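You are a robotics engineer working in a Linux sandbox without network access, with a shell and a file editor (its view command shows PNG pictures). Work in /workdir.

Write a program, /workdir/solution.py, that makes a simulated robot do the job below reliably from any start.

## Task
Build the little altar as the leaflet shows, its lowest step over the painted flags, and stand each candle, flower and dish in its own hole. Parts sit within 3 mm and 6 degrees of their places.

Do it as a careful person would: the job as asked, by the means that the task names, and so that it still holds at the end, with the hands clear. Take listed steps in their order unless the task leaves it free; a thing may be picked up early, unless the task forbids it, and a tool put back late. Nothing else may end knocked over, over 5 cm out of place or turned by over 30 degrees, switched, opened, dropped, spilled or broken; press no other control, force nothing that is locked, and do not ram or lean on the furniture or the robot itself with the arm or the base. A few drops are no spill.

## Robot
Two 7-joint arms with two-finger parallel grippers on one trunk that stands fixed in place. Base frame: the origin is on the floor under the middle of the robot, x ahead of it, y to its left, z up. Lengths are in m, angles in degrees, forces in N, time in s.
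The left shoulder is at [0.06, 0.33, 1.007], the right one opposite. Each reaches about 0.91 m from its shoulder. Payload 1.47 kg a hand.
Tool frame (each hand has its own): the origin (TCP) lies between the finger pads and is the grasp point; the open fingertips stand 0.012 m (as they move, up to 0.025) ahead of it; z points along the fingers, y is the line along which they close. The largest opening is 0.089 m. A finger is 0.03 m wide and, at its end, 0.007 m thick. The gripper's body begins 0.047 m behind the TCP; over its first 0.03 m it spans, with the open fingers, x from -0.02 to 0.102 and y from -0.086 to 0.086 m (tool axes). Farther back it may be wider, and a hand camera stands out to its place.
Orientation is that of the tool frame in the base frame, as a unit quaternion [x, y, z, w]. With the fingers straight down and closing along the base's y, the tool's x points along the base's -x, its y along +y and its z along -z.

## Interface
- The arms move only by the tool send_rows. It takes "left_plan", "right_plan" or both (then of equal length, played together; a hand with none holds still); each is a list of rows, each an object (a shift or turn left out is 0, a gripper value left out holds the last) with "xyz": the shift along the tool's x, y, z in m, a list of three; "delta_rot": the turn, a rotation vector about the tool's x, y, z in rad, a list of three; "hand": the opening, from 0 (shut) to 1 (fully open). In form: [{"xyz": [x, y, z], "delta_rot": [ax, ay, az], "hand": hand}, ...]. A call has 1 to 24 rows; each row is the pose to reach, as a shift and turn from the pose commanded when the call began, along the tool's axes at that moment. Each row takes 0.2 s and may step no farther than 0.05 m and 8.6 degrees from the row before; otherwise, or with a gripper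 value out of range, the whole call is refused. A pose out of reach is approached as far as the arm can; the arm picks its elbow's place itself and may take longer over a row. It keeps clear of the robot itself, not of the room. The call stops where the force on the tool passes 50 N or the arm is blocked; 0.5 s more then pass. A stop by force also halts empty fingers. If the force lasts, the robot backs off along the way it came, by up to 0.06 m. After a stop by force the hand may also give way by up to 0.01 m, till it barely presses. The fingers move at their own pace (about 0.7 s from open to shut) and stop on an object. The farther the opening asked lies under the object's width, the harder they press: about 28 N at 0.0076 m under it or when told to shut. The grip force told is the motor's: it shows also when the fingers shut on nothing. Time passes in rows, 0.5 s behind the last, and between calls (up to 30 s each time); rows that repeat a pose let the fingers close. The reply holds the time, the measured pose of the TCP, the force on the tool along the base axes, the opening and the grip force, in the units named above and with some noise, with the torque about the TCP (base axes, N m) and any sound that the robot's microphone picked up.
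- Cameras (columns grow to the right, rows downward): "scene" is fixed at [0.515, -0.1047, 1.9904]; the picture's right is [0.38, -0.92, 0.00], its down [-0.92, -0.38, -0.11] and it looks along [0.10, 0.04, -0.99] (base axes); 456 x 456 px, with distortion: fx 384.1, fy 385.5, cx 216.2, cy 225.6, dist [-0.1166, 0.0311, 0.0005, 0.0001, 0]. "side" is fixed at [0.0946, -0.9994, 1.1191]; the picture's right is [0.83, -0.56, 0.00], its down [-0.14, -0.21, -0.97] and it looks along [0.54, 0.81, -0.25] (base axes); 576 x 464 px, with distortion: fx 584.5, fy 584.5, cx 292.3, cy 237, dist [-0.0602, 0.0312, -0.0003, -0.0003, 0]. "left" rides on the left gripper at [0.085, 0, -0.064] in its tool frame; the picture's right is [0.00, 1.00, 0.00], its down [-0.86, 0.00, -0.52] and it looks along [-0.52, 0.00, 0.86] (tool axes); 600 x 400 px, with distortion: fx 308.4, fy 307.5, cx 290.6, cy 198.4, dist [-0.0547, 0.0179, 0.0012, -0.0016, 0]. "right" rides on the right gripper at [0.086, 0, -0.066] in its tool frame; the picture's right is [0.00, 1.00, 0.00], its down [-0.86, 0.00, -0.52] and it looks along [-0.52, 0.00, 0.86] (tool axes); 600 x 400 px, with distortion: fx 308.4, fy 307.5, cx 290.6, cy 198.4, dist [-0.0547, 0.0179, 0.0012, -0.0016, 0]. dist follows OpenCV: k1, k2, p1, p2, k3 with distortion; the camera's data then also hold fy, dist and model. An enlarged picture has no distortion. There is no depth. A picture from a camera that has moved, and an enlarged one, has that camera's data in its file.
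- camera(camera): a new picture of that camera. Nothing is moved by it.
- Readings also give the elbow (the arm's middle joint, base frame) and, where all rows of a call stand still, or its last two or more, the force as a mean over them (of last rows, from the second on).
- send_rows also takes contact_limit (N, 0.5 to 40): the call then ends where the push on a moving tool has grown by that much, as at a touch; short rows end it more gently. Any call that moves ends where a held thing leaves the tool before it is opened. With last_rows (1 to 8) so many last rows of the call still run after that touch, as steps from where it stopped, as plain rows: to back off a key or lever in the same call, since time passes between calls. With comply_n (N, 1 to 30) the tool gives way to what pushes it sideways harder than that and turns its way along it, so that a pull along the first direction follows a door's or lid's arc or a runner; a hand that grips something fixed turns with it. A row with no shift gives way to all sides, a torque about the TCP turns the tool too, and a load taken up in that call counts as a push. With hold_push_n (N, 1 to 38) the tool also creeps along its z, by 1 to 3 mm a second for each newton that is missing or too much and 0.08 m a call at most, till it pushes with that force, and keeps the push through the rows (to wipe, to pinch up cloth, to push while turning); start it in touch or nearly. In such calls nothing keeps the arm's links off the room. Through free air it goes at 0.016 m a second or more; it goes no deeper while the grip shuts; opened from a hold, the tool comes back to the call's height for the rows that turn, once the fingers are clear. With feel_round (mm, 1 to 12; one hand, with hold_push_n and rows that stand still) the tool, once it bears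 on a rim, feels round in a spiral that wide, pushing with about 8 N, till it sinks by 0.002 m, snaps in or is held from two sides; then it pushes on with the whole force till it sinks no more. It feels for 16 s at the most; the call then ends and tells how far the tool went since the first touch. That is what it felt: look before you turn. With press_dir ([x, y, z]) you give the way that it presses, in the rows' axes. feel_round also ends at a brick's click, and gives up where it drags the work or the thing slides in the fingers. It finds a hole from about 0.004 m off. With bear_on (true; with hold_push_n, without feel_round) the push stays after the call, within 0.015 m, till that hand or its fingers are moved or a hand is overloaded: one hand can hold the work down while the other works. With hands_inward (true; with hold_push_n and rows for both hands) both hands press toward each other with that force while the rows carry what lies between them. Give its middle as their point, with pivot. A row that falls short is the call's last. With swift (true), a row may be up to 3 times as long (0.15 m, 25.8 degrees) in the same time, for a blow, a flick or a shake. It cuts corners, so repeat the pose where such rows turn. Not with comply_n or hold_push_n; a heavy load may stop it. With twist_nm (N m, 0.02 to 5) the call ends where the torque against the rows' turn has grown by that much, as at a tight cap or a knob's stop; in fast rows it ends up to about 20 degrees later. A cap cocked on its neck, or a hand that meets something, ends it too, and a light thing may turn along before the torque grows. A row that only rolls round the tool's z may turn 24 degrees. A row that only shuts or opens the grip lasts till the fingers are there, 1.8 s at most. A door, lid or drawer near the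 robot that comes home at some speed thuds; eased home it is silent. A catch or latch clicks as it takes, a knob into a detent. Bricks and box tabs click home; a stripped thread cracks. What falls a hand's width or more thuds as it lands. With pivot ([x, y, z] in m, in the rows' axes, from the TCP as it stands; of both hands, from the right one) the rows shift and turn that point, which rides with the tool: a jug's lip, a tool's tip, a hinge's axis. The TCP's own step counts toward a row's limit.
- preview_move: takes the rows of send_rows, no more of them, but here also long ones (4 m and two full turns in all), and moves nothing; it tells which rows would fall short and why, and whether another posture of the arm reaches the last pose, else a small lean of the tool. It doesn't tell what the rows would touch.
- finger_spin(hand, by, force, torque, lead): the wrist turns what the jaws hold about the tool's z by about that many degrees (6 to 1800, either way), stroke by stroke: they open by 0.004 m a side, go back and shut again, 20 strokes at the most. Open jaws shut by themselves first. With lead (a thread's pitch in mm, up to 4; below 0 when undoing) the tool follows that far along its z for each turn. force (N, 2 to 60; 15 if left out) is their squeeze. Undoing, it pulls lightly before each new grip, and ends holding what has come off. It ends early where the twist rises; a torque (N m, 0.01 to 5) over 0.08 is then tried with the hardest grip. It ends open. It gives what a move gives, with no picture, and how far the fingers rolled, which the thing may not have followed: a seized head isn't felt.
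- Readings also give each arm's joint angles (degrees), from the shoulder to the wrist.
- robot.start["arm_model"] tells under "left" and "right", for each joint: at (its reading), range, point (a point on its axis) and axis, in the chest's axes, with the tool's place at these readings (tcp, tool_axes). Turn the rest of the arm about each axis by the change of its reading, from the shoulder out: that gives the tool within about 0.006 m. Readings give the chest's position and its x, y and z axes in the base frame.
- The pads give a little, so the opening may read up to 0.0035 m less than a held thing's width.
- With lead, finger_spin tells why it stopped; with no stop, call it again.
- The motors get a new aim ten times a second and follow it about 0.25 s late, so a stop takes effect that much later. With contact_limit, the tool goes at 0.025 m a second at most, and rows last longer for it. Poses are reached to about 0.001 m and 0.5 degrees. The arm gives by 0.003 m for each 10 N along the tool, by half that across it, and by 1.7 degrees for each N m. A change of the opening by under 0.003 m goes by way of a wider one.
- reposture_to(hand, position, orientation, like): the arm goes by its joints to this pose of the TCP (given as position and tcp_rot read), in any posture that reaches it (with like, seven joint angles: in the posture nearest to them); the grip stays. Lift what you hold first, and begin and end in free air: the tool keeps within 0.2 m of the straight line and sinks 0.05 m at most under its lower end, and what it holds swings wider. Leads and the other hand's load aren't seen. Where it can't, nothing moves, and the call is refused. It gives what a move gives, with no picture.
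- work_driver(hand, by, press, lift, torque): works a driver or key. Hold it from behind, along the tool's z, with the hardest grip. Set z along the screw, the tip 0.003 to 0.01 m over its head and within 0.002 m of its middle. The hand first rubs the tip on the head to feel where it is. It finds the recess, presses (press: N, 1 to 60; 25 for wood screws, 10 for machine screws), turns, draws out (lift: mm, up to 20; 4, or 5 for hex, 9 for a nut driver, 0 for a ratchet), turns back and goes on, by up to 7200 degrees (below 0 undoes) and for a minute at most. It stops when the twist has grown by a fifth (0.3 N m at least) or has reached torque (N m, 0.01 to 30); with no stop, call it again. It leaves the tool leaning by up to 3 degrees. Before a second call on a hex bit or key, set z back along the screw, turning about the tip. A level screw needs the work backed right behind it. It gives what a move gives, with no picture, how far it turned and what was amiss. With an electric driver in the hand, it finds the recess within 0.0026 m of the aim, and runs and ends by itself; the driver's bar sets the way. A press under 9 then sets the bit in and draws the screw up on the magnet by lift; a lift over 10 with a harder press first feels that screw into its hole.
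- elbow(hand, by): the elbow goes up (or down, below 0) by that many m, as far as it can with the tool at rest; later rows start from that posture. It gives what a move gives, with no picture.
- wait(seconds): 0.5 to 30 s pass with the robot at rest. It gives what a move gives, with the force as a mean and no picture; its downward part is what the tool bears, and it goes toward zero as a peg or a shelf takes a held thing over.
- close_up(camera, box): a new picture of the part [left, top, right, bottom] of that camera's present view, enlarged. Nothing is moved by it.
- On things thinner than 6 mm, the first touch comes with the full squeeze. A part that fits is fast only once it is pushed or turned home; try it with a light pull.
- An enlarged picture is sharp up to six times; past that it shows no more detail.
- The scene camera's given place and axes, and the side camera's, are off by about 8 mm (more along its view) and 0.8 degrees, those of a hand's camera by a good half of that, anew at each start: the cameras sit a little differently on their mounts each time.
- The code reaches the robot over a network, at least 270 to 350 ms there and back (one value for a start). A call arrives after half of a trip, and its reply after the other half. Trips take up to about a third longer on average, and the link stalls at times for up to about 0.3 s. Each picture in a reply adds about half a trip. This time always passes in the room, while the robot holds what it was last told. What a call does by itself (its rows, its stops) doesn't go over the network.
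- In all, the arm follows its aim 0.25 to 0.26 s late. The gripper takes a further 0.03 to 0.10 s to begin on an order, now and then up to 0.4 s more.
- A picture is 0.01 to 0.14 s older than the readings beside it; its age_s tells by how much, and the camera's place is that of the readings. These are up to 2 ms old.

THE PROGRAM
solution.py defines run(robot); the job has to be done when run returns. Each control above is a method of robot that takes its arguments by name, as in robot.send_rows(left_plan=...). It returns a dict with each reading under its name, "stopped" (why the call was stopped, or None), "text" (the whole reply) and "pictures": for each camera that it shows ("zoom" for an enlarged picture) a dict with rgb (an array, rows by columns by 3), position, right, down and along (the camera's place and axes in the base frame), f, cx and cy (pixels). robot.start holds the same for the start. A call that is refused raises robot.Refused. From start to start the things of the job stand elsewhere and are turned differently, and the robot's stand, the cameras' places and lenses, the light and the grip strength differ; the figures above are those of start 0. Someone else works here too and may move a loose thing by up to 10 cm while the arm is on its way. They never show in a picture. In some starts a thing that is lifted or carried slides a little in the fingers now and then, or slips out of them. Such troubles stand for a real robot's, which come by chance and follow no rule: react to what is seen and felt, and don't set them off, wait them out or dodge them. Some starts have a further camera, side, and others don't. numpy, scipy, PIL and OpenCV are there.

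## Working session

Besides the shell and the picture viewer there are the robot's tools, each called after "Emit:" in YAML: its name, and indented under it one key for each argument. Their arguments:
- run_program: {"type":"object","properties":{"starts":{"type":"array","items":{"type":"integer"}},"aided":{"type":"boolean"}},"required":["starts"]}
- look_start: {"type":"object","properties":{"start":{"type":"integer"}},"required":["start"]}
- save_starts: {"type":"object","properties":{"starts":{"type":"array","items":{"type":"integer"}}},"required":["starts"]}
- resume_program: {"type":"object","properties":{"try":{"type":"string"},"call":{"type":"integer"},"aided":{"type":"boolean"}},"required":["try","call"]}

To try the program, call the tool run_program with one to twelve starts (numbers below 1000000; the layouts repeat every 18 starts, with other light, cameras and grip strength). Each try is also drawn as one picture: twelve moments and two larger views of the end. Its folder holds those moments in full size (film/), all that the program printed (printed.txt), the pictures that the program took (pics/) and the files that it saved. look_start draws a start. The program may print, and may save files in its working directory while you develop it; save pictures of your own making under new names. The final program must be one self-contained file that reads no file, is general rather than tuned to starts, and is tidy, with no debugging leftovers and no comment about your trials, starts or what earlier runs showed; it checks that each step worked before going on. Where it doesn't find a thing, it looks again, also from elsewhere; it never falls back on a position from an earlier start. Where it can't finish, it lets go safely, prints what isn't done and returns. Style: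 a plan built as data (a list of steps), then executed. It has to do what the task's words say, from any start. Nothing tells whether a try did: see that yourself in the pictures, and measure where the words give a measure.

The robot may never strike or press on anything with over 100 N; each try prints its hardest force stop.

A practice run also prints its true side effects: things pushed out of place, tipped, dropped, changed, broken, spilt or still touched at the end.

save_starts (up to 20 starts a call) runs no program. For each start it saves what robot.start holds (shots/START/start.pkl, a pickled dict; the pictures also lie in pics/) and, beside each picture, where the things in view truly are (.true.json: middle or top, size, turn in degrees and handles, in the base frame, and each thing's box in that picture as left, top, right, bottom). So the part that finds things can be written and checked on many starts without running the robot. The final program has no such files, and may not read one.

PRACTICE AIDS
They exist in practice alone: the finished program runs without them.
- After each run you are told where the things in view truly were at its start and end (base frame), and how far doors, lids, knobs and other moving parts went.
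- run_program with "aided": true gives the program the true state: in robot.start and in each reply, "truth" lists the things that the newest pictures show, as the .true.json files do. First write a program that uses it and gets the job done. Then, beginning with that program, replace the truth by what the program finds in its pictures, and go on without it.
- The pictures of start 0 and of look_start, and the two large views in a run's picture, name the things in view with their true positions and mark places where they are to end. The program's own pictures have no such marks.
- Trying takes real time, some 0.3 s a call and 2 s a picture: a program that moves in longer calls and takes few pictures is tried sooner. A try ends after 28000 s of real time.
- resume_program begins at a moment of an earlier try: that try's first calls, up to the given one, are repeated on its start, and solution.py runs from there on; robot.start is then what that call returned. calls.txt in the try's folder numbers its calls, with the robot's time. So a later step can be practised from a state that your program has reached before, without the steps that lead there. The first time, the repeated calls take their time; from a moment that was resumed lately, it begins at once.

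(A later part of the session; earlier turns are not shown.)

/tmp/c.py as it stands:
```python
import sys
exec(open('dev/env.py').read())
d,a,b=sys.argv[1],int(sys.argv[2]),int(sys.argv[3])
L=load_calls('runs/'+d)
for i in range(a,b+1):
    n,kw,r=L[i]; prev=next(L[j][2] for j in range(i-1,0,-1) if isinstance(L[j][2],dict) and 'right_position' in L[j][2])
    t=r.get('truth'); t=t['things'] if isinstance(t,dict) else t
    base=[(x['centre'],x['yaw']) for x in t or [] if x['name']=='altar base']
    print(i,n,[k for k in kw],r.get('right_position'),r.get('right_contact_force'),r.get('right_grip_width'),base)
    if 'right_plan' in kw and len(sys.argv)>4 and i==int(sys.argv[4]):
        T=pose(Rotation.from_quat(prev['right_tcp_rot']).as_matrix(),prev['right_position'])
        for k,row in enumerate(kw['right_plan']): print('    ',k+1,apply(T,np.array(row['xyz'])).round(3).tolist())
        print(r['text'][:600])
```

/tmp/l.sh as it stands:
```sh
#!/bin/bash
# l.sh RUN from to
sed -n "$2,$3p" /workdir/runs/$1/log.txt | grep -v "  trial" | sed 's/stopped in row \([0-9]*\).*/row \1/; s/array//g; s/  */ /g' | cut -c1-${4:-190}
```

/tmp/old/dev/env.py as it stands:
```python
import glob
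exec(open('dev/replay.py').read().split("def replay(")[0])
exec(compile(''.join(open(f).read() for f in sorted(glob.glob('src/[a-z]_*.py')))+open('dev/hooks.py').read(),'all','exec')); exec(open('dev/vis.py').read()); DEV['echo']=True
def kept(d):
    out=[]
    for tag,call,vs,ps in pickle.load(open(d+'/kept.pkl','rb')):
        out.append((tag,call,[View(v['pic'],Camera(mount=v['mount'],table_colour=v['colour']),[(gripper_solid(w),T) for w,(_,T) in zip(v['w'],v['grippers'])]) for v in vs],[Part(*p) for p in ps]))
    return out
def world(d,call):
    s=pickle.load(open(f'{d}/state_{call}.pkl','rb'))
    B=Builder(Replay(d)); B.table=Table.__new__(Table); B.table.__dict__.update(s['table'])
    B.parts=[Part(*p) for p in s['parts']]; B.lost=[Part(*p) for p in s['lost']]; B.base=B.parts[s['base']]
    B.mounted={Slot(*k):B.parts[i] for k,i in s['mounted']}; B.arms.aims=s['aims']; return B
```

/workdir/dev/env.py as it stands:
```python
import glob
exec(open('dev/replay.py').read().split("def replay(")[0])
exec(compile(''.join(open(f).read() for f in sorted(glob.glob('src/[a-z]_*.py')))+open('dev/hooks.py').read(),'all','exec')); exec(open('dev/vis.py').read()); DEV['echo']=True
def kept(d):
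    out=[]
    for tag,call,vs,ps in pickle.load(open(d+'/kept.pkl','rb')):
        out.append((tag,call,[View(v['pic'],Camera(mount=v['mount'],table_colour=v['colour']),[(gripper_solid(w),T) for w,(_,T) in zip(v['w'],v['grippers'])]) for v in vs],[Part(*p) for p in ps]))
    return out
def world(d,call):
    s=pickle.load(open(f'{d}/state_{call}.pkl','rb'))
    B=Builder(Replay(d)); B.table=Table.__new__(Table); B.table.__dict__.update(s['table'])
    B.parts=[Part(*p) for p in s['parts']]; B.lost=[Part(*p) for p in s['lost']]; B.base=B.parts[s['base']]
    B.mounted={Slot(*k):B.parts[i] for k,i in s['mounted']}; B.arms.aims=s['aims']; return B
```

Emit:
run_program:
  starts: [207,211,124,125,126,127,128,129,130,131,132,133]

```text
start 207: the program ran to its end; ended at 1362 s after 576 calls; force stops 0; side effects: none; picture: runs/016_start207/film.png
truly, at the start (base frame, m): altar base middle [0.79, -0.072, 0.751], turned -94.0 degrees; stepped side middle [0.845, -0.272, 0.8], turned -90.0 degrees; stepped side middle [0.845, -0.328, 0.8], turned -90.0 degrees; altar step middle [0.685, 0.164, 0.754], turned -2.0 degrees; altar step middle [0.737, 0.369, 0.756], turned 1.0 degrees; altar step middle [0.702, 0.254, 0.756], turned -4.0 degrees; wooden cross middle [0.695, -0.32, 0.799], turned -90.0 degrees; arch post middle [0.645, -0.27, 0.791], turned -90.0 degrees; potted marigold middle [0.695, -0.27, 0.772], turned -90.0 degrees; altar candle middle [0.645, -0.32, 0.773], turned -90.0 degrees; altar candle middle [0.595, -0.32, 0.773], turned -90.0 degrees; gourd bowl middle [0.601, 0.089, 0.753], turned -76.0 degrees; arch post middle [0.645, -0.37, 0.791], turned -90.0 degrees; potted marigold middle [0.695, -0.37, 0.772], turned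 -90.0 degrees; altar candle middle [0.595, -0.27, 0.773], turned -90.0 degrees; altar candle middle [0.595, -0.37, 0.773], turned -90.0 degrees
truly, at the end (base frame, m): altar base middle [0.627, -0.058, 0.751], turned -91.0 degrees; stepped side middle [0.629, 0.042, 0.802], turned -91.0 degrees; stepped side middle [0.626, -0.158, 0.802], turned -91.0 degrees; altar step middle [0.567, -0.058, 0.796], turned -91.0 degrees; altar step middle [0.627, -0.058, 0.826], turned -91.0 degrees; altar step middle [0.688, -0.059, 0.856], turned -91.0 degrees; wooden cross middle [0.687, -0.059, 0.903], turned -91.0 degrees; arch post middle [0.686, -0.178, 0.895], turned -69.0 degrees; potted marigold middle [0.687, -0.119, 0.877], turned -76.0 degrees; altar candle middle [0.627, -0.13, 0.847], turned 11.0 degrees; altar candle middle [0.627, -0.034, 0.847], turned 0.0 degrees; gourd bowl middle [0.569, 0.01, 0.807], turned -105.0 degrees; arch post middle [0.689, 0.058, 0.895], turned -32.0 degrees; potted marigold middle [0.688, 0.0, 0.877], turned -29.0 degrees; altar candle middle [0.628, 0.013, 0.847], turned -4.0 degrees; altar candle middle [0.627, -0.082, 0.847], turned 15.0 degrees
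The altar is built.

start 211: the program ran to its end; ended at 1252 s after 543 calls; force stops 0; side effects: none; picture: runs/016_start211/film.png
truly, at the start (base frame, m): altar base middle [0.759, -0.037, 0.751], turned -90.0 degrees; stepped side middle [0.845, -0.272, 0.8], turned -90.0 degrees; stepped side middle [0.845, -0.328, 0.8], turned -90.0 degrees; altar step middle [0.702, 0.164, 0.756], turned 4.0 degrees; altar step middle [0.737, 0.391, 0.754], turned 5.0 degrees; altar step middle [0.701, 0.266, 0.756], turned 0.0 degrees; wooden cross middle [0.695, -0.32, 0.799], turned -90.0 degrees; arch post middle [0.645, -0.27, 0.791], turned -90.0 degrees; potted marigold middle [0.695, -0.27, 0.772], turned -90.0 degrees; altar candle middle [0.645, -0.32, 0.773], turned -90.0 degrees; altar candle middle [0.595, -0.32, 0.773], turned -90.0 degrees; gourd bowl middle [0.61, 0.059, 0.753], turned -83.0 degrees; arch post middle [0.645, -0.37, 0.791], turned -90.0 degrees; potted marigold middle [0.695, -0.37, 0.772], turned -90.0 degrees; altar candle middle [0.595, -0.27, 0.773], turned -90.0 degrees; altar candle middle [0.595, -0.37, 0.773], turned -90.0 degrees
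truly, at the end (base frame, m): altar base middle [0.627, -0.06, 0.751], turned -91.0 degrees; stepped side middle [0.629, 0.04, 0.802], turned -91.0 degrees; stepped side middle [0.626, -0.16, 0.802], turned -91.0 degrees; altar step middle [0.567, -0.059, 0.796], turned -91.0 degrees; altar step middle [0.627, -0.059, 0.826], turned -91.0 degrees; altar step middle [0.687, -0.06, 0.856], turned -91.0 degrees; wooden cross middle [0.687, -0.06, 0.903], turned -91.0 degrees; arch post middle [0.685, -0.178, 0.895], turned -82.0 degrees; potted marigold middle [0.688, 0.0, 0.877], turned -63.0 degrees; altar candle middle [0.626, -0.131, 0.847], turned 11.0 degrees; altar candle middle [0.628, -0.035, 0.847], turned 11.0 degrees; gourd bowl middle [0.568, 0.008, 0.807], turned -117.0 degrees; arch post middle [0.689, 0.058, 0.895], turned -46.0 degrees; potted marigold middle [0.686, -0.12, 0.877], turned -63.0 degrees; altar candle middle [0.628, 0.013, 0.847], turned -4.0 degrees; altar candle middle [0.627, -0.083, 0.847], turned 15.0 degrees
The altar is built.

start 124: the program ran to its end; ended at 1230 s after 535 calls; force stops 0; side effects: none; picture: runs/016_start124/film.png
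truly, at the start (base frame, m): altar base middle [0.807, -0.025, 0.751], turned -93.0 degrees; stepped side middle [0.845, -0.272, 0.8], turned -90.0 degrees; stepped side middle [0.845, -0.328, 0.8], turned -90.0 degrees; altar step middle [0.722, 0.175, 0.756], turned 0.0 degrees; altar step middle [0.773, 0.373, 0.756], turned -1.0 degrees; altar step middle [0.737, 0.285, 0.756], turned -2.0 degrees; wooden cross middle [0.695, -0.32, 0.799], turned -90.0 degrees; arch post middle [0.645, -0.27, 0.791], turned -90.0 degrees; potted marigold middle [0.695, -0.27, 0.772], turned -90.0 degrees; altar candle middle [0.645, -0.32, 0.773], turned -90.0 degrees; altar candle middle [0.595, -0.32, 0.773], turned -90.0 degrees; gourd bowl middle [0.598, 0.091, 0.753], turned -119.0 degrees; arch post middle [0.645, -0.37, 0.791], turned -90.0 degrees; potted marigold middle [0.695, -0.37, 0.772], turned -90.0 degrees; altar candle middle [0.595, -0.27, 0.773], turned -90.0 degrees; altar candle middle [0.595, -0.37, 0.773], turned -90.0 degrees
truly, at the end (base frame, m): altar base middle [0.627, -0.059, 0.751], turned -91.0 degrees; stepped side middle [0.625, -0.159, 0.802], turned -91.0 degrees; stepped side middle [0.629, 0.041, 0.802], turned -91.0 degrees; altar step middle [0.567, -0.058, 0.796], turned -91.0 degrees; altar step middle [0.627, -0.06, 0.826], turned -91.0 degrees; altar step middle [0.687, -0.06, 0.856], turned -91.0 degrees; wooden cross middle [0.687, -0.06, 0.903], turned -91.0 degrees; arch post middle [0.685, -0.179, 0.895], turned -87.0 degrees; potted marigold middle [0.688, -0.001, 0.877], turned -61.0 degrees; altar candle middle [0.627, -0.132, 0.847], turned 8.0 degrees; altar candle middle [0.628, -0.036, 0.847], turned -1.0 degrees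; gourd bowl middle [0.568, 0.009, 0.807], turned -140.0 degrees; arch post middle [0.69, 0.058, 0.895], turned -35.0 degrees; potted marigold middle [0.686, -0.121, 0.877], turned -68.0 degrees; altar candle middle [0.629, 0.013, 0.847], turned 2.0 degrees; altar candle middle [0.627, -0.084, 0.847], turned 16.0 degrees
The altar is built.

start 125: the program ran to its end; ended at 1233 s after 538 calls; force stops 0; side effects: none; picture: runs/016_start125/film.png
truly, at the start (base frame, m): altar base middle [0.791, -0.053, 0.751], turned -115.0 degrees; stepped side middle [0.845, -0.272, 0.8], turned -90.0 degrees; stepped side middle [0.845, -0.328, 0.8], turned -90.0 degrees; altar step middle [0.701, 0.171, 0.756], turned 2.0 degrees; altar step middle [0.722, 0.371, 0.756], turned -1.0 degrees; altar step middle [0.701, 0.258, 0.756], turned 1.0 degrees; wooden cross middle [0.695, -0.32, 0.799], turned -90.0 degrees; arch post middle [0.645, -0.27, 0.791], turned -90.0 degrees; potted marigold middle [0.695, -0.27, 0.772], turned -90.0 degrees; altar candle middle [0.645, -0.32, 0.773], turned -90.0 degrees; altar candle middle [0.595, -0.32, 0.773], turned -90.0 degrees; gourd bowl middle [0.59, 0.083, 0.753], turned -86.0 degrees; arch post middle [0.645, -0.37, 0.791], turned -90.0 degrees; potted marigold middle [0.695, -0.37, 0.772], turned -90.0 degrees; altar candle middle [0.595, -0.27, 0.773], turned -90.0 degrees; altar candle middle [0.595, -0.37, 0.773], turned -90.0 degrees
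truly, at the end (base frame, m): altar base middle [0.629, -0.059, 0.751], turned -91.0 degrees; stepped side middle [0.626, -0.158, 0.802], turned -91.0 degrees; stepped side middle [0.63, 0.042, 0.802], turned -91.0 degrees; altar step middle [0.568, -0.057, 0.796], turned -91.0 degrees; altar step middle [0.628, -0.058, 0.826], turned -91.0 degrees; altar step middle [0.688, -0.059, 0.856], turned -91.0 degrees; wooden cross middle [0.688, -0.059, 0.903], turned -91.0 degrees; arch post middle [0.69, 0.059, 0.895], turned -89.0 degrees; potted marigold middle [0.689, 0.001, 0.877], turned -50.0 degrees; altar candle middle [0.627, -0.13, 0.847], turned 9.0 degrees; altar candle middle [0.628, -0.034, 0.847], turned -1.0 degrees; gourd bowl middle [0.57, 0.01, 0.807], turned -119.0 degrees; arch post middle [0.685, -0.178, 0.895], turned -78.0 degrees; potted marigold middle [0.686, -0.119, 0.877], turned -74.0 degrees; altar candle middle [0.63, 0.014, 0.847], turned -6.0 degrees; altar candle middle [0.628, -0.082, 0.847], turned 11.0 degrees
The altar is built.

start 126: the program ran to its end; ended at 1317 s after 565 calls; force stops 0; side effects: none; picture: runs/016_start126/film.png
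truly, at the start (base frame, m): altar base middle [0.764, -0.029, 0.751], turned -91.0 degrees; stepped side middle [0.845, -0.272, 0.8], turned -90.0 degrees; stepped side middle [0.845, -0.328, 0.8], turned -90.0 degrees; altar step middle [0.723, 0.167, 0.756], turned 0.0 degrees; altar step middle [0.741, 0.369, 0.756], turned 5.0 degrees; altar step middle [0.776, 0.261, 0.756], turned 2.0 degrees; wooden cross middle [0.695, -0.32, 0.799], turned -90.0 degrees; arch post middle [0.645, -0.27, 0.791], turned -90.0 degrees; potted marigold middle [0.695, -0.27, 0.772], turned -90.0 degrees; altar candle middle [0.645, -0.32, 0.773], turned -90.0 degrees; altar candle middle [0.595, -0.32, 0.773], turned -90.0 degrees; gourd bowl middle [0.592, 0.076, 0.753], turned -71.0 degrees; arch post middle [0.645, -0.37, 0.791], turned -90.0 degrees; potted marigold middle [0.695, -0.37, 0.772], turned -90.0 degrees; altar candle middle [0.595, -0.27, 0.773], turned -90.0 degrees; altar candle middle [0.595, -0.37, 0.773], turned -90.0 degrees
truly, at the end (base frame, m): altar base middle [0.627, -0.06, 0.751], turned -91.0 degrees; stepped side middle [0.629, 0.04, 0.802], turned -91.0 degrees; stepped side middle [0.625, -0.16, 0.802], turned -91.0 degrees; altar step middle [0.567, -0.059, 0.796], turned -91.0 degrees; altar step middle [0.628, -0.06, 0.826], turned -91.0 degrees; altar step middle [0.687, -0.061, 0.856], turned -91.0 degrees; wooden cross middle [0.686, -0.061, 0.903], turned -91.0 degrees; arch post middle [0.689, 0.057, 0.895], turned -91.0 degrees; potted marigold middle [0.688, -0.001, 0.877], turned -62.0 degrees; altar candle middle [0.626, -0.132, 0.847], turned 8.0 degrees; altar candle middle [0.628, -0.035, 0.847], turned -2.0 degrees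; gourd bowl middle [0.569, 0.009, 0.807], turned -105.0 degrees; arch post middle [0.684, -0.179, 0.895], turned -76.0 degrees; potted marigold middle [0.685, -0.121, 0.877], turned -61.0 degrees; altar candle middle [0.629, 0.013, 0.847], turned -6.0 degrees; altar candle middle [0.627, -0.084, 0.847], turned 15.0 degrees
The altar is built.

start 127: the program ran to its end; ended at 1412 s after 592 calls; force stops 0; side effects: none; picture: runs/016_start127/film.png
truly, at the start (base frame, m): altar base middle [0.795, -0.028, 0.751], turned -90.0 degrees; stepped side middle [0.845, -0.272, 0.8], turned -90.0 degrees; stepped side middle [0.845, -0.328, 0.8], turned -90.0 degrees; altar step middle [0.74, 0.163, 0.756], turned 1.0 degrees; altar step middle [0.74, 0.347, 0.756], turned 0.0 degrees; altar step middle [0.72, 0.257, 0.756], turned 5.0 degrees; wooden cross middle [0.695, -0.32, 0.799], turned -90.0 degrees; arch post middle [0.645, -0.27, 0.791], turned -90.0 degrees; potted marigold middle [0.695, -0.27, 0.772], turned -90.0 degrees; altar candle middle [0.645, -0.32, 0.773], turned -90.0 degrees; altar candle middle [0.595, -0.32, 0.773], turned -90.0 degrees; gourd bowl middle [0.597, 0.074, 0.753], turned -109.0 degrees; arch post middle [0.645, -0.37, 0.791], turned -90.0 degrees; potted marigold middle [0.695, -0.37, 0.772], turned -90.0 degrees; altar candle middle [0.595, -0.27, 0.773], turned -90.0 degrees; altar candle middle [0.595, -0.37, 0.773], turned -90.0 degrees
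truly, at the end (base frame, m): altar base middle [0.628, -0.06, 0.751], turned -91.0 degrees; stepped side middle [0.626, -0.16, 0.802], turned -91.0 degrees; stepped side middle [0.629, 0.04, 0.802], turned -91.0 degrees; altar step middle [0.567, -0.06, 0.796], turned -91.0 degrees; altar step middle [0.627, -0.06, 0.826], turned -91.0 degrees; altar step middle [0.688, -0.061, 0.856], turned -91.0 degrees; wooden cross middle [0.688, -0.061, 0.903], turned -91.0 degrees; arch post middle [0.686, -0.179, 0.895], turned -88.0 degrees; potted marigold middle [0.687, -0.121, 0.877], turned -112.0 degrees; altar candle middle [0.626, -0.131, 0.847], turned 10.0 degrees; altar candle middle [0.627, -0.036, 0.847], turned 0.0 degrees; gourd bowl middle [0.569, 0.008, 0.807], turned -140.0 degrees; arch post middle [0.69, 0.058, 0.895], turned -46.0 degrees; potted marigold middle [0.689, -0.001, 0.877], turned -15.0 degrees; altar candle middle [0.628, 0.013, 0.847], turned 1.0 degrees; altar candle middle [0.627, -0.083, 0.847], turned 11.0 degrees
The altar is built.

start 128: the program ran to its end; ended at 1334 s after 569 calls; force stops 0; side effects: none; picture: runs/016_start128/film.png
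truly, at the start (base frame, m): altar base middle [0.796, -0.053, 0.751], turned -103.0 degrees; stepped side middle [0.845, -0.272, 0.8], turned -90.0 degrees; stepped side middle [0.845, -0.328, 0.8], turned -90.0 degrees; altar step middle [0.742, 0.174, 0.756], turned -3.0 degrees; altar step middle [0.683, 0.344, 0.754], turned 2.0 degrees; altar step middle [0.779, 0.26, 0.756], turned 1.0 degrees; wooden cross middle [0.695, -0.32, 0.799], turned -90.0 degrees; arch post middle [0.645, -0.27, 0.791], turned -90.0 degrees; potted marigold middle [0.695, -0.27, 0.772], turned -90.0 degrees; altar candle middle [0.645, -0.32, 0.773], turned -90.0 degrees; altar candle middle [0.595, -0.32, 0.773], turned -90.0 degrees; gourd bowl middle [0.562, 0.067, 0.753], turned -83.0 degrees; arch post middle [0.645, -0.37, 0.791], turned -90.0 degrees; potted marigold middle [0.695, -0.37, 0.772], turned -90.0 degrees; altar candle middle [0.595, -0.27, 0.773], turned -90.0 degrees; altar candle middle [0.595, -0.37, 0.773], turned -90.0 degrees
truly, at the end (base frame, m): altar base middle [0.628, -0.059, 0.751], turned -91.0 degrees; stepped side middle [0.626, -0.159, 0.802], turned -91.0 degrees; stepped side middle [0.63, 0.041, 0.802], turned -91.0 degrees; altar step middle [0.569, -0.058, 0.796], turned -91.0 degrees; altar step middle [0.628, -0.059, 0.826], turned -91.0 degrees; altar step middle [0.688, -0.061, 0.856], turned -91.0 degrees; wooden cross middle [0.689, -0.061, 0.903], turned -91.0 degrees; arch post middle [0.69, 0.057, 0.895], turned -86.0 degrees; potted marigold middle [0.689, -0.001, 0.877], turned -60.0 degrees; altar candle middle [0.627, -0.13, 0.847], turned 5.0 degrees; altar candle middle [0.628, -0.034, 0.847], turned -1.0 degrees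; gourd bowl middle [0.57, 0.009, 0.807], turned -118.0 degrees; arch post middle [0.687, -0.179, 0.895], turned -76.0 degrees; potted marigold middle [0.687, -0.12, 0.877], turned -63.0 degrees; altar candle middle [0.629, 0.014, 0.847], turned -6.0 degrees; altar candle middle [0.628, -0.082, 0.847], turned 14.0 degrees
The altar is built.

start 129: the program ran to its end; ended at 1293 s after 541 calls; force stops 0; side effects: none; picture: runs/016_start129/film.png
truly, at the start (base frame, m): altar base middle [0.79, -0.061, 0.751], turned -92.0 degrees; stepped side middle [0.845, -0.272, 0.8], turned -90.0 degrees; stepped side middle [0.845, -0.328, 0.8], turned -90.0 degrees; altar step middle [0.737, 0.144, 0.756], turned -1.0 degrees; altar step middle [0.703, 0.343, 0.756], turned 1.0 degrees; altar step middle [0.706, 0.246, 0.756], turned 1.0 degrees; wooden cross middle [0.695, -0.32, 0.799], turned -90.0 degrees; arch post middle [0.645, -0.27, 0.791], turned -90.0 degrees; potted marigold middle [0.695, -0.27, 0.772], turned -90.0 degrees; altar candle middle [0.645, -0.32, 0.773], turned -90.0 degrees; altar candle middle [0.595, -0.32, 0.773], turned -90.0 degrees; gourd bowl middle [0.64, 0.061, 0.753], turned -90.0 degrees; arch post middle [0.645, -0.37, 0.791], turned -90.0 degrees; potted marigold middle [0.695, -0.37, 0.772], turned -90.0 degrees; altar candle middle [0.595, -0.27, 0.773], turned -90.0 degrees; altar candle middle [0.595, -0.37, 0.773], turned -90.0 degrees
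truly, at the end (base frame, m): altar base middle [0.629, -0.079, 0.751], turned -91.0 degrees; stepped side middle [0.631, 0.021, 0.802], turned -91.0 degrees; stepped side middle [0.627, -0.179, 0.802], turned -91.0 degrees; altar step middle [0.569, -0.078, 0.796], turned -91.0 degrees; altar step middle [0.629, -0.079, 0.826], turned -91.0 degrees; altar step middle [0.689, -0.081, 0.856], turned -91.0 degrees; wooden cross middle [0.689, -0.08, 0.903], turned -91.0 degrees; arch post middle [0.691, 0.038, 0.895], turned -82.0 degrees; potted marigold middle [0.69, -0.02, 0.877], turned -150.0 degrees; altar candle middle [0.628, -0.151, 0.847], turned -10.0 degrees; altar candle middle [0.63, -0.055, 0.847], turned 2.0 degrees; gourd bowl middle [0.571, -0.011, 0.807], turned -106.0 degrees; arch post middle [0.687, -0.198, 0.895], turned -76.0 degrees; potted marigold middle [0.688, -0.141, 0.877], turned -62.0 degrees; altar candle middle [0.631, -0.007, 0.847], turned -5.0 degrees; altar candle middle [0.629, -0.104, 0.847], turned 15.0 degrees
The altar is built.

start 130: the program ran to its end; ended at 1243 s after 533 calls; force stops 0; side effects: none; picture: runs/016_start130/film.png
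truly, at the start (base frame, m): altar base middle [0.756, -0.061, 0.751], turned -86.0 degrees; stepped side middle [0.845, -0.272, 0.8], turned -90.0 degrees; stepped side middle [0.845, -0.328, 0.8], turned -90.0 degrees; altar step middle [0.7, 0.156, 0.756], turned -1.0 degrees; altar step middle [0.74, 0.347, 0.756], turned 0.0 degrees; altar step middle [0.723, 0.254, 0.756], turned 3.0 degrees; wooden cross middle [0.695, -0.32, 0.799], turned -90.0 degrees; arch post middle [0.645, -0.27, 0.791], turned -90.0 degrees; potted marigold middle [0.695, -0.27, 0.772], turned -90.0 degrees; altar candle middle [0.645, -0.32, 0.773], turned -90.0 degrees; altar candle middle [0.595, -0.32, 0.773], turned -90.0 degrees; gourd bowl middle [0.558, 0.063, 0.753], turned -84.0 degrees; arch post middle [0.645, -0.37, 0.791], turned -90.0 degrees; potted marigold middle [0.695, -0.37, 0.772], turned -90.0 degrees; altar candle middle [0.595, -0.27, 0.773], turned -90.0 degrees; altar candle middle [0.595, -0.37, 0.773], turned -90.0 degrees
truly, at the end (base frame, m): altar base middle [0.626, -0.06, 0.751], turned -91.0 degrees; stepped side middle [0.627, 0.04, 0.802], turned -91.0 degrees; stepped side middle [0.625, -0.16, 0.802], turned -91.0 degrees; altar step middle [0.566, -0.059, 0.796], turned -90.0 degrees; altar step middle [0.626, -0.059, 0.826], turned -90.0 degrees; altar step middle [0.686, -0.06, 0.856], turned -90.0 degrees; wooden cross middle [0.686, -0.061, 0.903], turned -90.0 degrees; arch post middle [0.687, 0.058, 0.895], turned -79.0 degrees; potted marigold middle [0.686, -0.001, 0.877], turned -61.0 degrees; altar candle middle [0.626, -0.131, 0.847], turned 8.0 degrees; altar candle middle [0.626, -0.035, 0.847], turned 2.0 degrees; gourd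 bowl middle [0.566, 0.009, 0.807], turned -98.0 degrees; arch post middle [0.685, -0.179, 0.895], turned -79.0 degrees; potted marigold middle [0.685, -0.12, 0.877], turned -64.0 degrees; altar candle middle [0.627, 0.013, 0.847], turned 3.0 degrees; altar candle middle [0.626, -0.084, 0.847], turned 15.0 degrees
The altar is built.

start 131: the program ran to its end; ended at 1260 s after 531 calls; force stops 0; side effects: none; picture: runs/016_start131/film.png
truly, at the start (base frame, m): altar base middle [0.775, -0.053, 0.751], turned -78.0 degrees; stepped side middle [0.845, -0.272, 0.8], turned -90.0 degrees; stepped side middle [0.845, -0.328, 0.8], turned -90.0 degrees; altar step middle [0.758, 0.167, 0.756], turned 4.0 degrees; altar step middle [0.76, 0.393, 0.754], turned -4.0 degrees; altar step middle [0.72, 0.299, 0.756], turned -1.0 degrees; wooden cross middle [0.695, -0.32, 0.799], turned -90.0 degrees; arch post middle [0.645, -0.27, 0.791], turned -90.0 degrees; potted marigold middle [0.695, -0.27, 0.772], turned -90.0 degrees; altar candle middle [0.645, -0.32, 0.773], turned -90.0 degrees; altar candle middle [0.595, -0.32, 0.773], turned -90.0 degrees; gourd bowl middle [0.602, 0.009, 0.753], turned -79.0 degrees; arch post middle [0.645, -0.37, 0.791], turned -90.0 degrees; potted marigold middle [0.695, -0.37, 0.772], turned -90.0 degrees; altar candle middle [0.595, -0.27, 0.773], turned -90.0 degrees; altar candle middle [0.595, -0.37, 0.773], turned -90.0 degrees
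truly, at the end (base frame, m): altar base middle [0.625, -0.062, 0.751], turned -91.0 degrees; stepped side middle [0.626, 0.038, 0.802], turned -91.0 degrees; stepped side middle [0.624, -0.162, 0.802], turned -91.0 degrees; altar step middle [0.565, -0.061, 0.796], turned -90.0 degrees; altar step middle [0.625, -0.062, 0.826], turned -91.0 degrees; altar step middle [0.685, -0.062, 0.856], turned -91.0 degrees; wooden cross middle [0.685, -0.063, 0.903], turned -91.0 degrees; arch post middle [0.687, 0.056, 0.895], turned -75.0 degrees; potted marigold middle [0.686, -0.002, 0.877], turned -61.0 degrees; altar candle middle [0.624, -0.134, 0.847], turned 2.0 degrees; altar candle middle [0.625, -0.038, 0.847], turned 0.0 degrees; gourd bowl middle [0.564, -0.13, 0.807], turned -107.0 degrees; arch post middle [0.683, -0.18, 0.895], turned -66.0 degrees; potted marigold middle [0.684, -0.122, 0.877], turned -58.0 degrees; altar candle middle [0.625, 0.009, 0.847], turned -5.0 degrees; altar candle middle [0.624, -0.086, 0.847], turned 13.0 degrees
The altar is built.

start 132: the program ran to its end; ended at 184 s after 81 calls; force stops 0; side effects: altar side1 is still touched; picture: runs/016_start132/film.png
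truly, at the start (base frame, m): altar base middle [0.796, -0.059, 0.751], turned -74.0 degrees; stepped side middle [0.845, -0.272, 0.8], turned -90.0 degrees; stepped side middle [0.845, -0.328, 0.8], turned -90.0 degrees; altar step middle [0.755, 0.159, 0.756], turned 0.0 degrees; altar step middle [0.74, 0.347, 0.756], turned 0.0 degrees; altar step middle [0.778, 0.248, 0.756], turned -4.0 degrees; wooden cross middle [0.695, -0.32, 0.799], turned -90.0 degrees; arch post middle [0.645, -0.27, 0.791], turned -90.0 degrees; potted marigold middle [0.695, -0.27, 0.772], turned -90.0 degrees; altar candle middle [0.645, -0.32, 0.773], turned -90.0 degrees; altar candle middle [0.595, -0.32, 0.773], turned -90.0 degrees; gourd bowl middle [0.593, 0.06, 0.753], turned -71.0 degrees; arch post middle [0.645, -0.37, 0.791], turned -90.0 degrees; potted marigold middle [0.695, -0.37, 0.772], turned -90.0 degrees; altar candle middle [0.595, -0.27, 0.773], turned -90.0 degrees; altar candle middle [0.595, -0.37, 0.773], turned -90.0 degrees
truly, at the end (base frame, m): altar base middle [0.796, -0.059, 0.751], turned -74.0 degrees; stepped side middle [0.845, -0.261, 0.797], turned -90.0 degrees; stepped side middle [0.845, -0.328, 0.8], turned -90.0 degrees; altar step middle [0.755, 0.159, 0.756], turned 0.0 degrees; altar step middle [0.74, 0.347, 0.756], turned 0.0 degrees; altar step middle [0.778, 0.248, 0.756], turned -4.0 degrees; wooden cross middle [0.695, -0.32, 0.799], turned -90.0 degrees; arch post middle [0.645, -0.27, 0.791], turned -90.0 degrees; potted marigold middle [0.695, -0.27, 0.772], turned -90.0 degrees; altar candle middle [0.645, -0.32, 0.773], turned -90.0 degrees; altar candle middle [0.595, -0.32, 0.773], turned -90.0 degrees; gourd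 bowl middle [0.593, 0.06, 0.753], turned -71.0 degrees; arch post middle [0.645, -0.37, 0.791], turned -90.0 degrees; potted marigold middle [0.695, -0.37, 0.772], turned -90.0 degrees; altar candle middle [0.595, -0.27, 0.773], turned -90.0 degrees; altar candle middle [0.595, -0.37, 0.773], turned -90.0 degrees
Stopped, because the right hand was stopped: stopped in row 3 (right hand): the force on the tool changed by as much as was asked; the commanded pose now lies on the row's line, as far along as the tool got. Not done:
   mount wood side at (0, -100, 22)
   draw_base
   mount wood side at (0, 100, 22)
   mount purple step at (-60, 0, 52)
   mount orange step at (0, 0, 82)
   mount pink step at (60, 0, 112)
   mount green cross at (60, 0, 120)
   mount yellow marigold at (60, -60, 120)
   mount yellow marigold at (60, 60, 120)
   mount wood post at (60, -118, 120)
   mount wood post at (60, 118, 120)
   mount green arch at (60, 0, 190)
   mount white candle at (0, -72, 90)
   mount blue candle at (0, -24, 90)
   mount blue candle at (0, 24, 90)
   mount white candle at (0, 72, 90)
   mount red pot at (-60, 0, 60)
   mount cream bowl at (-60, -68, 60)
   mount cream bowl at (-60, 68, 60)
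   inspect

start 133: the program ran to its end; ended at 1232 s after 539 calls; force stops 0; side effects: none; picture: runs/016_start133/film.png
truly, at the start (base frame, m): altar base middle [0.745, -0.062, 0.751], turned -92.0 degrees; stepped side middle [0.845, -0.272, 0.8], turned -90.0 degrees; stepped side middle [0.845, -0.328, 0.8], turned -90.0 degrees; altar step middle [0.744, 0.166, 0.756], turned 5.0 degrees; altar step middle [0.705, 0.368, 0.756], turned -1.0 degrees; altar step middle [0.755, 0.258, 0.756], turned 0.0 degrees; wooden cross middle [0.695, -0.32, 0.799], turned -90.0 degrees; arch post middle [0.645, -0.27, 0.791], turned -90.0 degrees; potted marigold middle [0.695, -0.27, 0.772], turned -90.0 degrees; altar candle middle [0.645, -0.32, 0.773], turned -90.0 degrees; altar candle middle [0.595, -0.32, 0.773], turned -90.0 degrees; gourd bowl middle [0.574, 0.074, 0.753], turned -88.0 degrees; arch post middle [0.645, -0.37, 0.791], turned -90.0 degrees; potted marigold middle [0.695, -0.37, 0.772], turned -90.0 degrees; altar candle middle [0.595, -0.27, 0.773], turned -90.0 degrees; altar candle middle [0.595, -0.37, 0.773], turned -90.0 degrees
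truly, at the end (base frame, m): altar base middle [0.628, -0.058, 0.751], turned -91.0 degrees; stepped side middle [0.63, 0.042, 0.802], turned -91.0 degrees; stepped side middle [0.627, -0.158, 0.802], turned -91.0 degrees; altar step middle [0.569, -0.058, 0.796], turned -91.0 degrees; altar step middle [0.629, -0.058, 0.826], turned -91.0 degrees; altar step middle [0.689, -0.06, 0.856], turned -91.0 degrees; wooden cross middle [0.689, -0.06, 0.903], turned -91.0 degrees; arch post middle [0.69, 0.058, 0.895], turned -91.0 degrees; potted marigold middle [0.689, 0.001, 0.877], turned -44.0 degrees; altar candle middle [0.628, -0.13, 0.847], turned 5.0 degrees; altar candle middle [0.629, -0.034, 0.847], turned 0.0 degrees; gourd bowl middle [0.569, 0.01, 0.807], turned -118.0 degrees; arch post middle [0.688, -0.178, 0.895], turned -72.0 degrees; potted marigold middle [0.688, -0.12, 0.877], turned -60.0 degrees; altar candle middle [0.629, 0.014, 0.847], turned -2.0 degrees; altar candle middle [0.629, -0.082, 0.847], turned 15.0 degrees
The altar is built.
```

```bash
cd /workdir && export OMP_NUM_THREADS=1; grep -H "TROUBLE\|STOP" runs/016_start*/log.txt | cut -c1-200; /tmp/l.sh 016_start132 22 60; python3 /tmp/c.py 016_start132 44 81
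```

```text
runs/016_start126/log.txt:[154 p30 365s c56] STOP stopped in row 7 (left hand): the held thing left the tool; the commanded pose is now the measured one
runs/016_start126/log.txt:[154 p30 365s c56] TROUBLE the purple step slipped out of the fingers 
runs/016_start128/log.txt:[152 p30 365s c53] TROUBLE the purple step slipped out of the fingers 
runs/016_start132/log.txt:[54 p14 140s c44] TROUBLE the right hand was stopped: stopped in row 4 (right hand): the force on the tool changed by as much as was asked; the commanded pose now lies on the
runs/016_start132/log.txt:[56 p14 142s c44] TROUBLE the right hand was stopped: stopped in row 3 (right hand): the force on the tool changed by as much as was asked; the commanded pose now lies on the
runs/016_start132/log.txt:[58 p14 146s c44] TROUBLE the right hand was stopped: stopped in row 4 (right hand): the force on the tool changed by as much as was asked; the commanded pose now lies on the
runs/016_start132/log.txt:[60 p14 149s c44] TROUBLE the right hand was stopped: stopped in row 3 (right hand): the force on the tool changed by as much as was asked; the commanded pose now lies on the
runs/016_start132/log.txt:[62 p14 152s c44] TROUBLE the right hand was stopped: stopped in row 3 (right hand): the force on the tool changed by as much as was asked; the commanded pose now lies on the
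runs/016_start132/log.txt:[64 p14 155s c44] TROUBLE the right hand was stopped: stopped in row 3 (right hand): the force on the tool changed by as much as was asked; the commanded pose now lies on the
runs/016_start132/log.txt:[67 p14 161s c44] TROUBLE the right hand was stopped: stopped in row 6 (right hand): the force on the tool changed by as much as was asked; the commanded pose now lies on the
runs/016_start132/log.txt:[69 p14 164s c44] TROUBLE the right hand was stopped: stopped in row 6 (right hand): the force on the tool changed by as much as was asked; the commanded pose now lies on the
runs/016_start132/log.txt:[72 p14 169s c44] TROUBLE the right hand was stopped: stopped in row 6 (right hand): the force on the tool changed by as much as was asked; the commanded pose now lies on the
runs/016_start132/log.txt:[75 p14 174s c44] TROUBLE the right hand was stopped: stopped in row 6 (right hand): the force on the tool changed by as much as was asked; the commanded pose now lies on the
runs/016_start132/log.txt:[78 p14 179s c44] TROUBLE the right hand was stopped: stopped in row 6 (right hand): the force on the tool changed by as much as was asked; the commanded pose now lies on the
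runs/016_start132/log.txt:[81 p14 184s c44] TROUBLE the right hand was stopped: stopped in row 5 (right hand): the force on the tool changed by as much as was asked; the commanded pose now lies on the
runs/016_start207/log.txt:[82 p20 203s c50] TROUBLE the cream bowl isn't where it was 
runs/016_start207/log.txt:[174 p35 421s c60] TROUBLE the purple step slipped out of the fingers 
[44 p13 88s c43] flags {-1: (0.6962327134000954), 1: 0.08}
[44 p13 88s c43] == mount wood side at (0, -100, 22)
[44 p13 88s c44] take side right 2.4 <0.853 -0.273 0.823 yaw-0 lean30 sp43 q[-5 27 8]> <0.832 -0.153 0.825 yaw16 lean30 sp46 q[ 4 27 -7]>
[47 p14 123s c44] refit side 0.91 (0.1 -0.1 -0.0|0.0 0.0 -0.0)
[50 p14 131s c44] grip 0.008 [0.2, 0.8, 0.1] (-0.3 0.0 0.2|0.2 -0.1 0.1)
[54 p14 140s c44] TROUBLE the right hand was stopped: row 4
[56 p14 142s c44] TROUBLE the right hand was stopped: row 3
[58 p14 146s c44] TROUBLE the right hand was stopped: row 4
[60 p14 149s c44] TROUBLE the right hand was stopped: row 3
[62 p14 152s c44] TROUBLE the right hand was stopped: row 3
[64 p14 155s c44] TROUBLE the right hand was stopped: row 3
[67 p14 161s c44] TROUBLE the right hand was stopped: row 6
[69 p14 164s c44] TROUBLE the right hand was stopped: row 6
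[72 p14 169s c44] TROUBLE the right hand was stopped: row 6
[75 p14 174s c44] TROUBLE the right hand was stopped: row 6
[78 p14 179s c44] TROUBLE the right hand was stopped: row 6
[81 p14 184s c44] TROUBLE the right hand was stopped: row 5
44 reposture_to ['hand', 'position', 'like', 'orientation'] [0.4201, -0.42, 1.05] [-0.5, 0.0, 1.2] 0.0888 []
45 send_rows ['right_plan'] [0.8275, -0.2718, 0.8859] [0.5, 0.4, 0.8] 0.0215 []
46 wait ['seconds'] [0.8274, -0.272, 0.8859] [0.5, -0.6, 0.1] 0.0215 []
47 close_up ['camera', 'box'] None None None []
48 send_rows ['right_plan'] [0.8526, -0.2731, 0.8927] [0.0, -0.2, 0.7] 0.0215 []
49 send_rows ['right_plan', 'contact_limit'] [0.8526, -0.2731, 0.8228] [-0.5, 0.5, -0.1] 0.0213 []
50 send_rows ['right_plan'] [0.8526, -0.2728, 0.8231] [0.2, 0.8, 0.1] 0.008 []
51 send_rows ['right_plan', 'contact_limit'] [0.8538, -0.2725, 0.853] [-0.3, 0.3, -1.2] 0.008 []
52 send_rows ['right_plan'] [0.8534, -0.2728, 0.8635] [0.4, -0.7, -0.5] 0.008 []
53 send_rows ['right_plan'] [0.8316, -0.153, 0.8787] [0.8, -0.1, 2.8] 0.009 []
54 send_rows ['right_plan', 'contact_limit'] [0.832, -0.1528, 0.8788] [0.2, -0.7, 1.3] 0.009 []
55 send_rows ['right_plan'] [0.8324, -0.1536, 0.8792] [-0.7, -0.2, 3.5] 0.009 []
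56 send_rows ['right_plan', 'contact_limit'] [0.8321, -0.1538, 0.8791] [0.7, 0.1, 1.2] 0.0083 []
57 send_rows ['right_plan'] [0.832, -0.1526, 0.8791] [-1.3, -1.3, 2.0] 0.0083 []
58 send_rows ['right_plan', 'contact_limit'] [0.8318, -0.1525, 0.8789] [0.5, -0.3, 2.2] 0.0083 []
59 send_rows ['right_plan'] [0.832, -0.1527, 0.879] [-1.3, -0.4, 2.3] 0.0083 []
60 send_rows ['right_plan', 'contact_limit'] [0.8322, -0.1539, 0.8793] [1.6, 0.9, 1.3] 0.0083 []
61 send_rows ['right_plan'] [0.8315, -0.1532, 0.8792] [-0.3, -0.4, 3.7] 0.0083 []
62 send_rows ['right_plan', 'contact_limit'] [0.8315, -0.1529, 0.8791] [-0.9, -0.2, 1.8] 0.0083 []
63 send_rows ['right_plan'] [0.8312, -0.1521, 0.8792] [0.0, -0.9, 3.4] 0.0083 []
64 send_rows ['right_plan', 'contact_limit'] [0.8316, -0.1525, 0.8792] [-0.1, 1.2, 1.1] 0.0083 []
65 send_rows ['right_plan'] [0.8315, -0.1524, 0.8797] [-0.2, -0.1, 0.0] 0.0083 []
66 send_rows ['right_plan'] [0.8531, -0.2722, 0.8714] [0.8, 1.1, 2.8] 0.0088 []
67 send_rows ['right_plan', 'contact_limit'] [0.8536, -0.2733, 0.8557] [-0.2, 0.4, 1.6] 0.0091 []
68 send_rows ['right_plan'] [0.8538, -0.2728, 0.8688] [0.1, 1.6, -0.6] 0.0088 []
69 send_rows ['right_plan', 'contact_limit'] [0.8535, -0.2736, 0.856] [-0.2, -0.2, 0.2] 0.0088 []
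70 send_rows ['right_plan'] [0.8537, -0.2731, 0.8685] [0.7, 1.3, -0.8] 0.0088 []
71 send_rows ['right_plan'] [0.8534, -0.2725, 0.8689] [-0.6, 1.6, -0.9] 0.0088 []
72 send_rows ['right_plan', 'contact_limit'] [0.8544, -0.2735, 0.8564] [-1.2, 1.2, 0.7] 0.0088 []
73 send_rows ['right_plan'] [0.8541, -0.2731, 0.8692] [-0.1, 1.1, -0.7] 0.0088 []
74 send_rows ['right_plan'] [0.8533, -0.2729, 0.8693] [0.3, 0.4, 0.0] 0.0088 []
75 send_rows ['right_plan', 'contact_limit'] [0.8536, -0.2732, 0.857] [-0.7, 0.5, 0.3] 0.0088 []
76 send_rows ['right_plan'] [0.8533, -0.2723, 0.8682] [0.1, 0.3, -0.8] 0.0085 []
77 send_rows ['right_plan'] [0.8534, -0.2723, 0.8694] [0.2, 0.2, -0.3] 0.0085 []
78 send_rows ['right_plan', 'contact_limit'] [0.8547, -0.2737, 0.8579] [-0.1, 1.1, 0.2] 0.0085 []
79 send_rows ['right_plan'] [0.8545, -0.2735, 0.8681] [-1.2, 1.4, -1.3] 0.0085 []
80 send_rows ['right_plan'] [0.8536, -0.2725, 0.8687] [-0.1, 0.2, -0.8] 0.0085 []
81 send_rows ['right_plan', 'contact_limit'] [0.8546, -0.274, 0.8573] [-0.1, 0.3, 0.2] 0.0085 []
```

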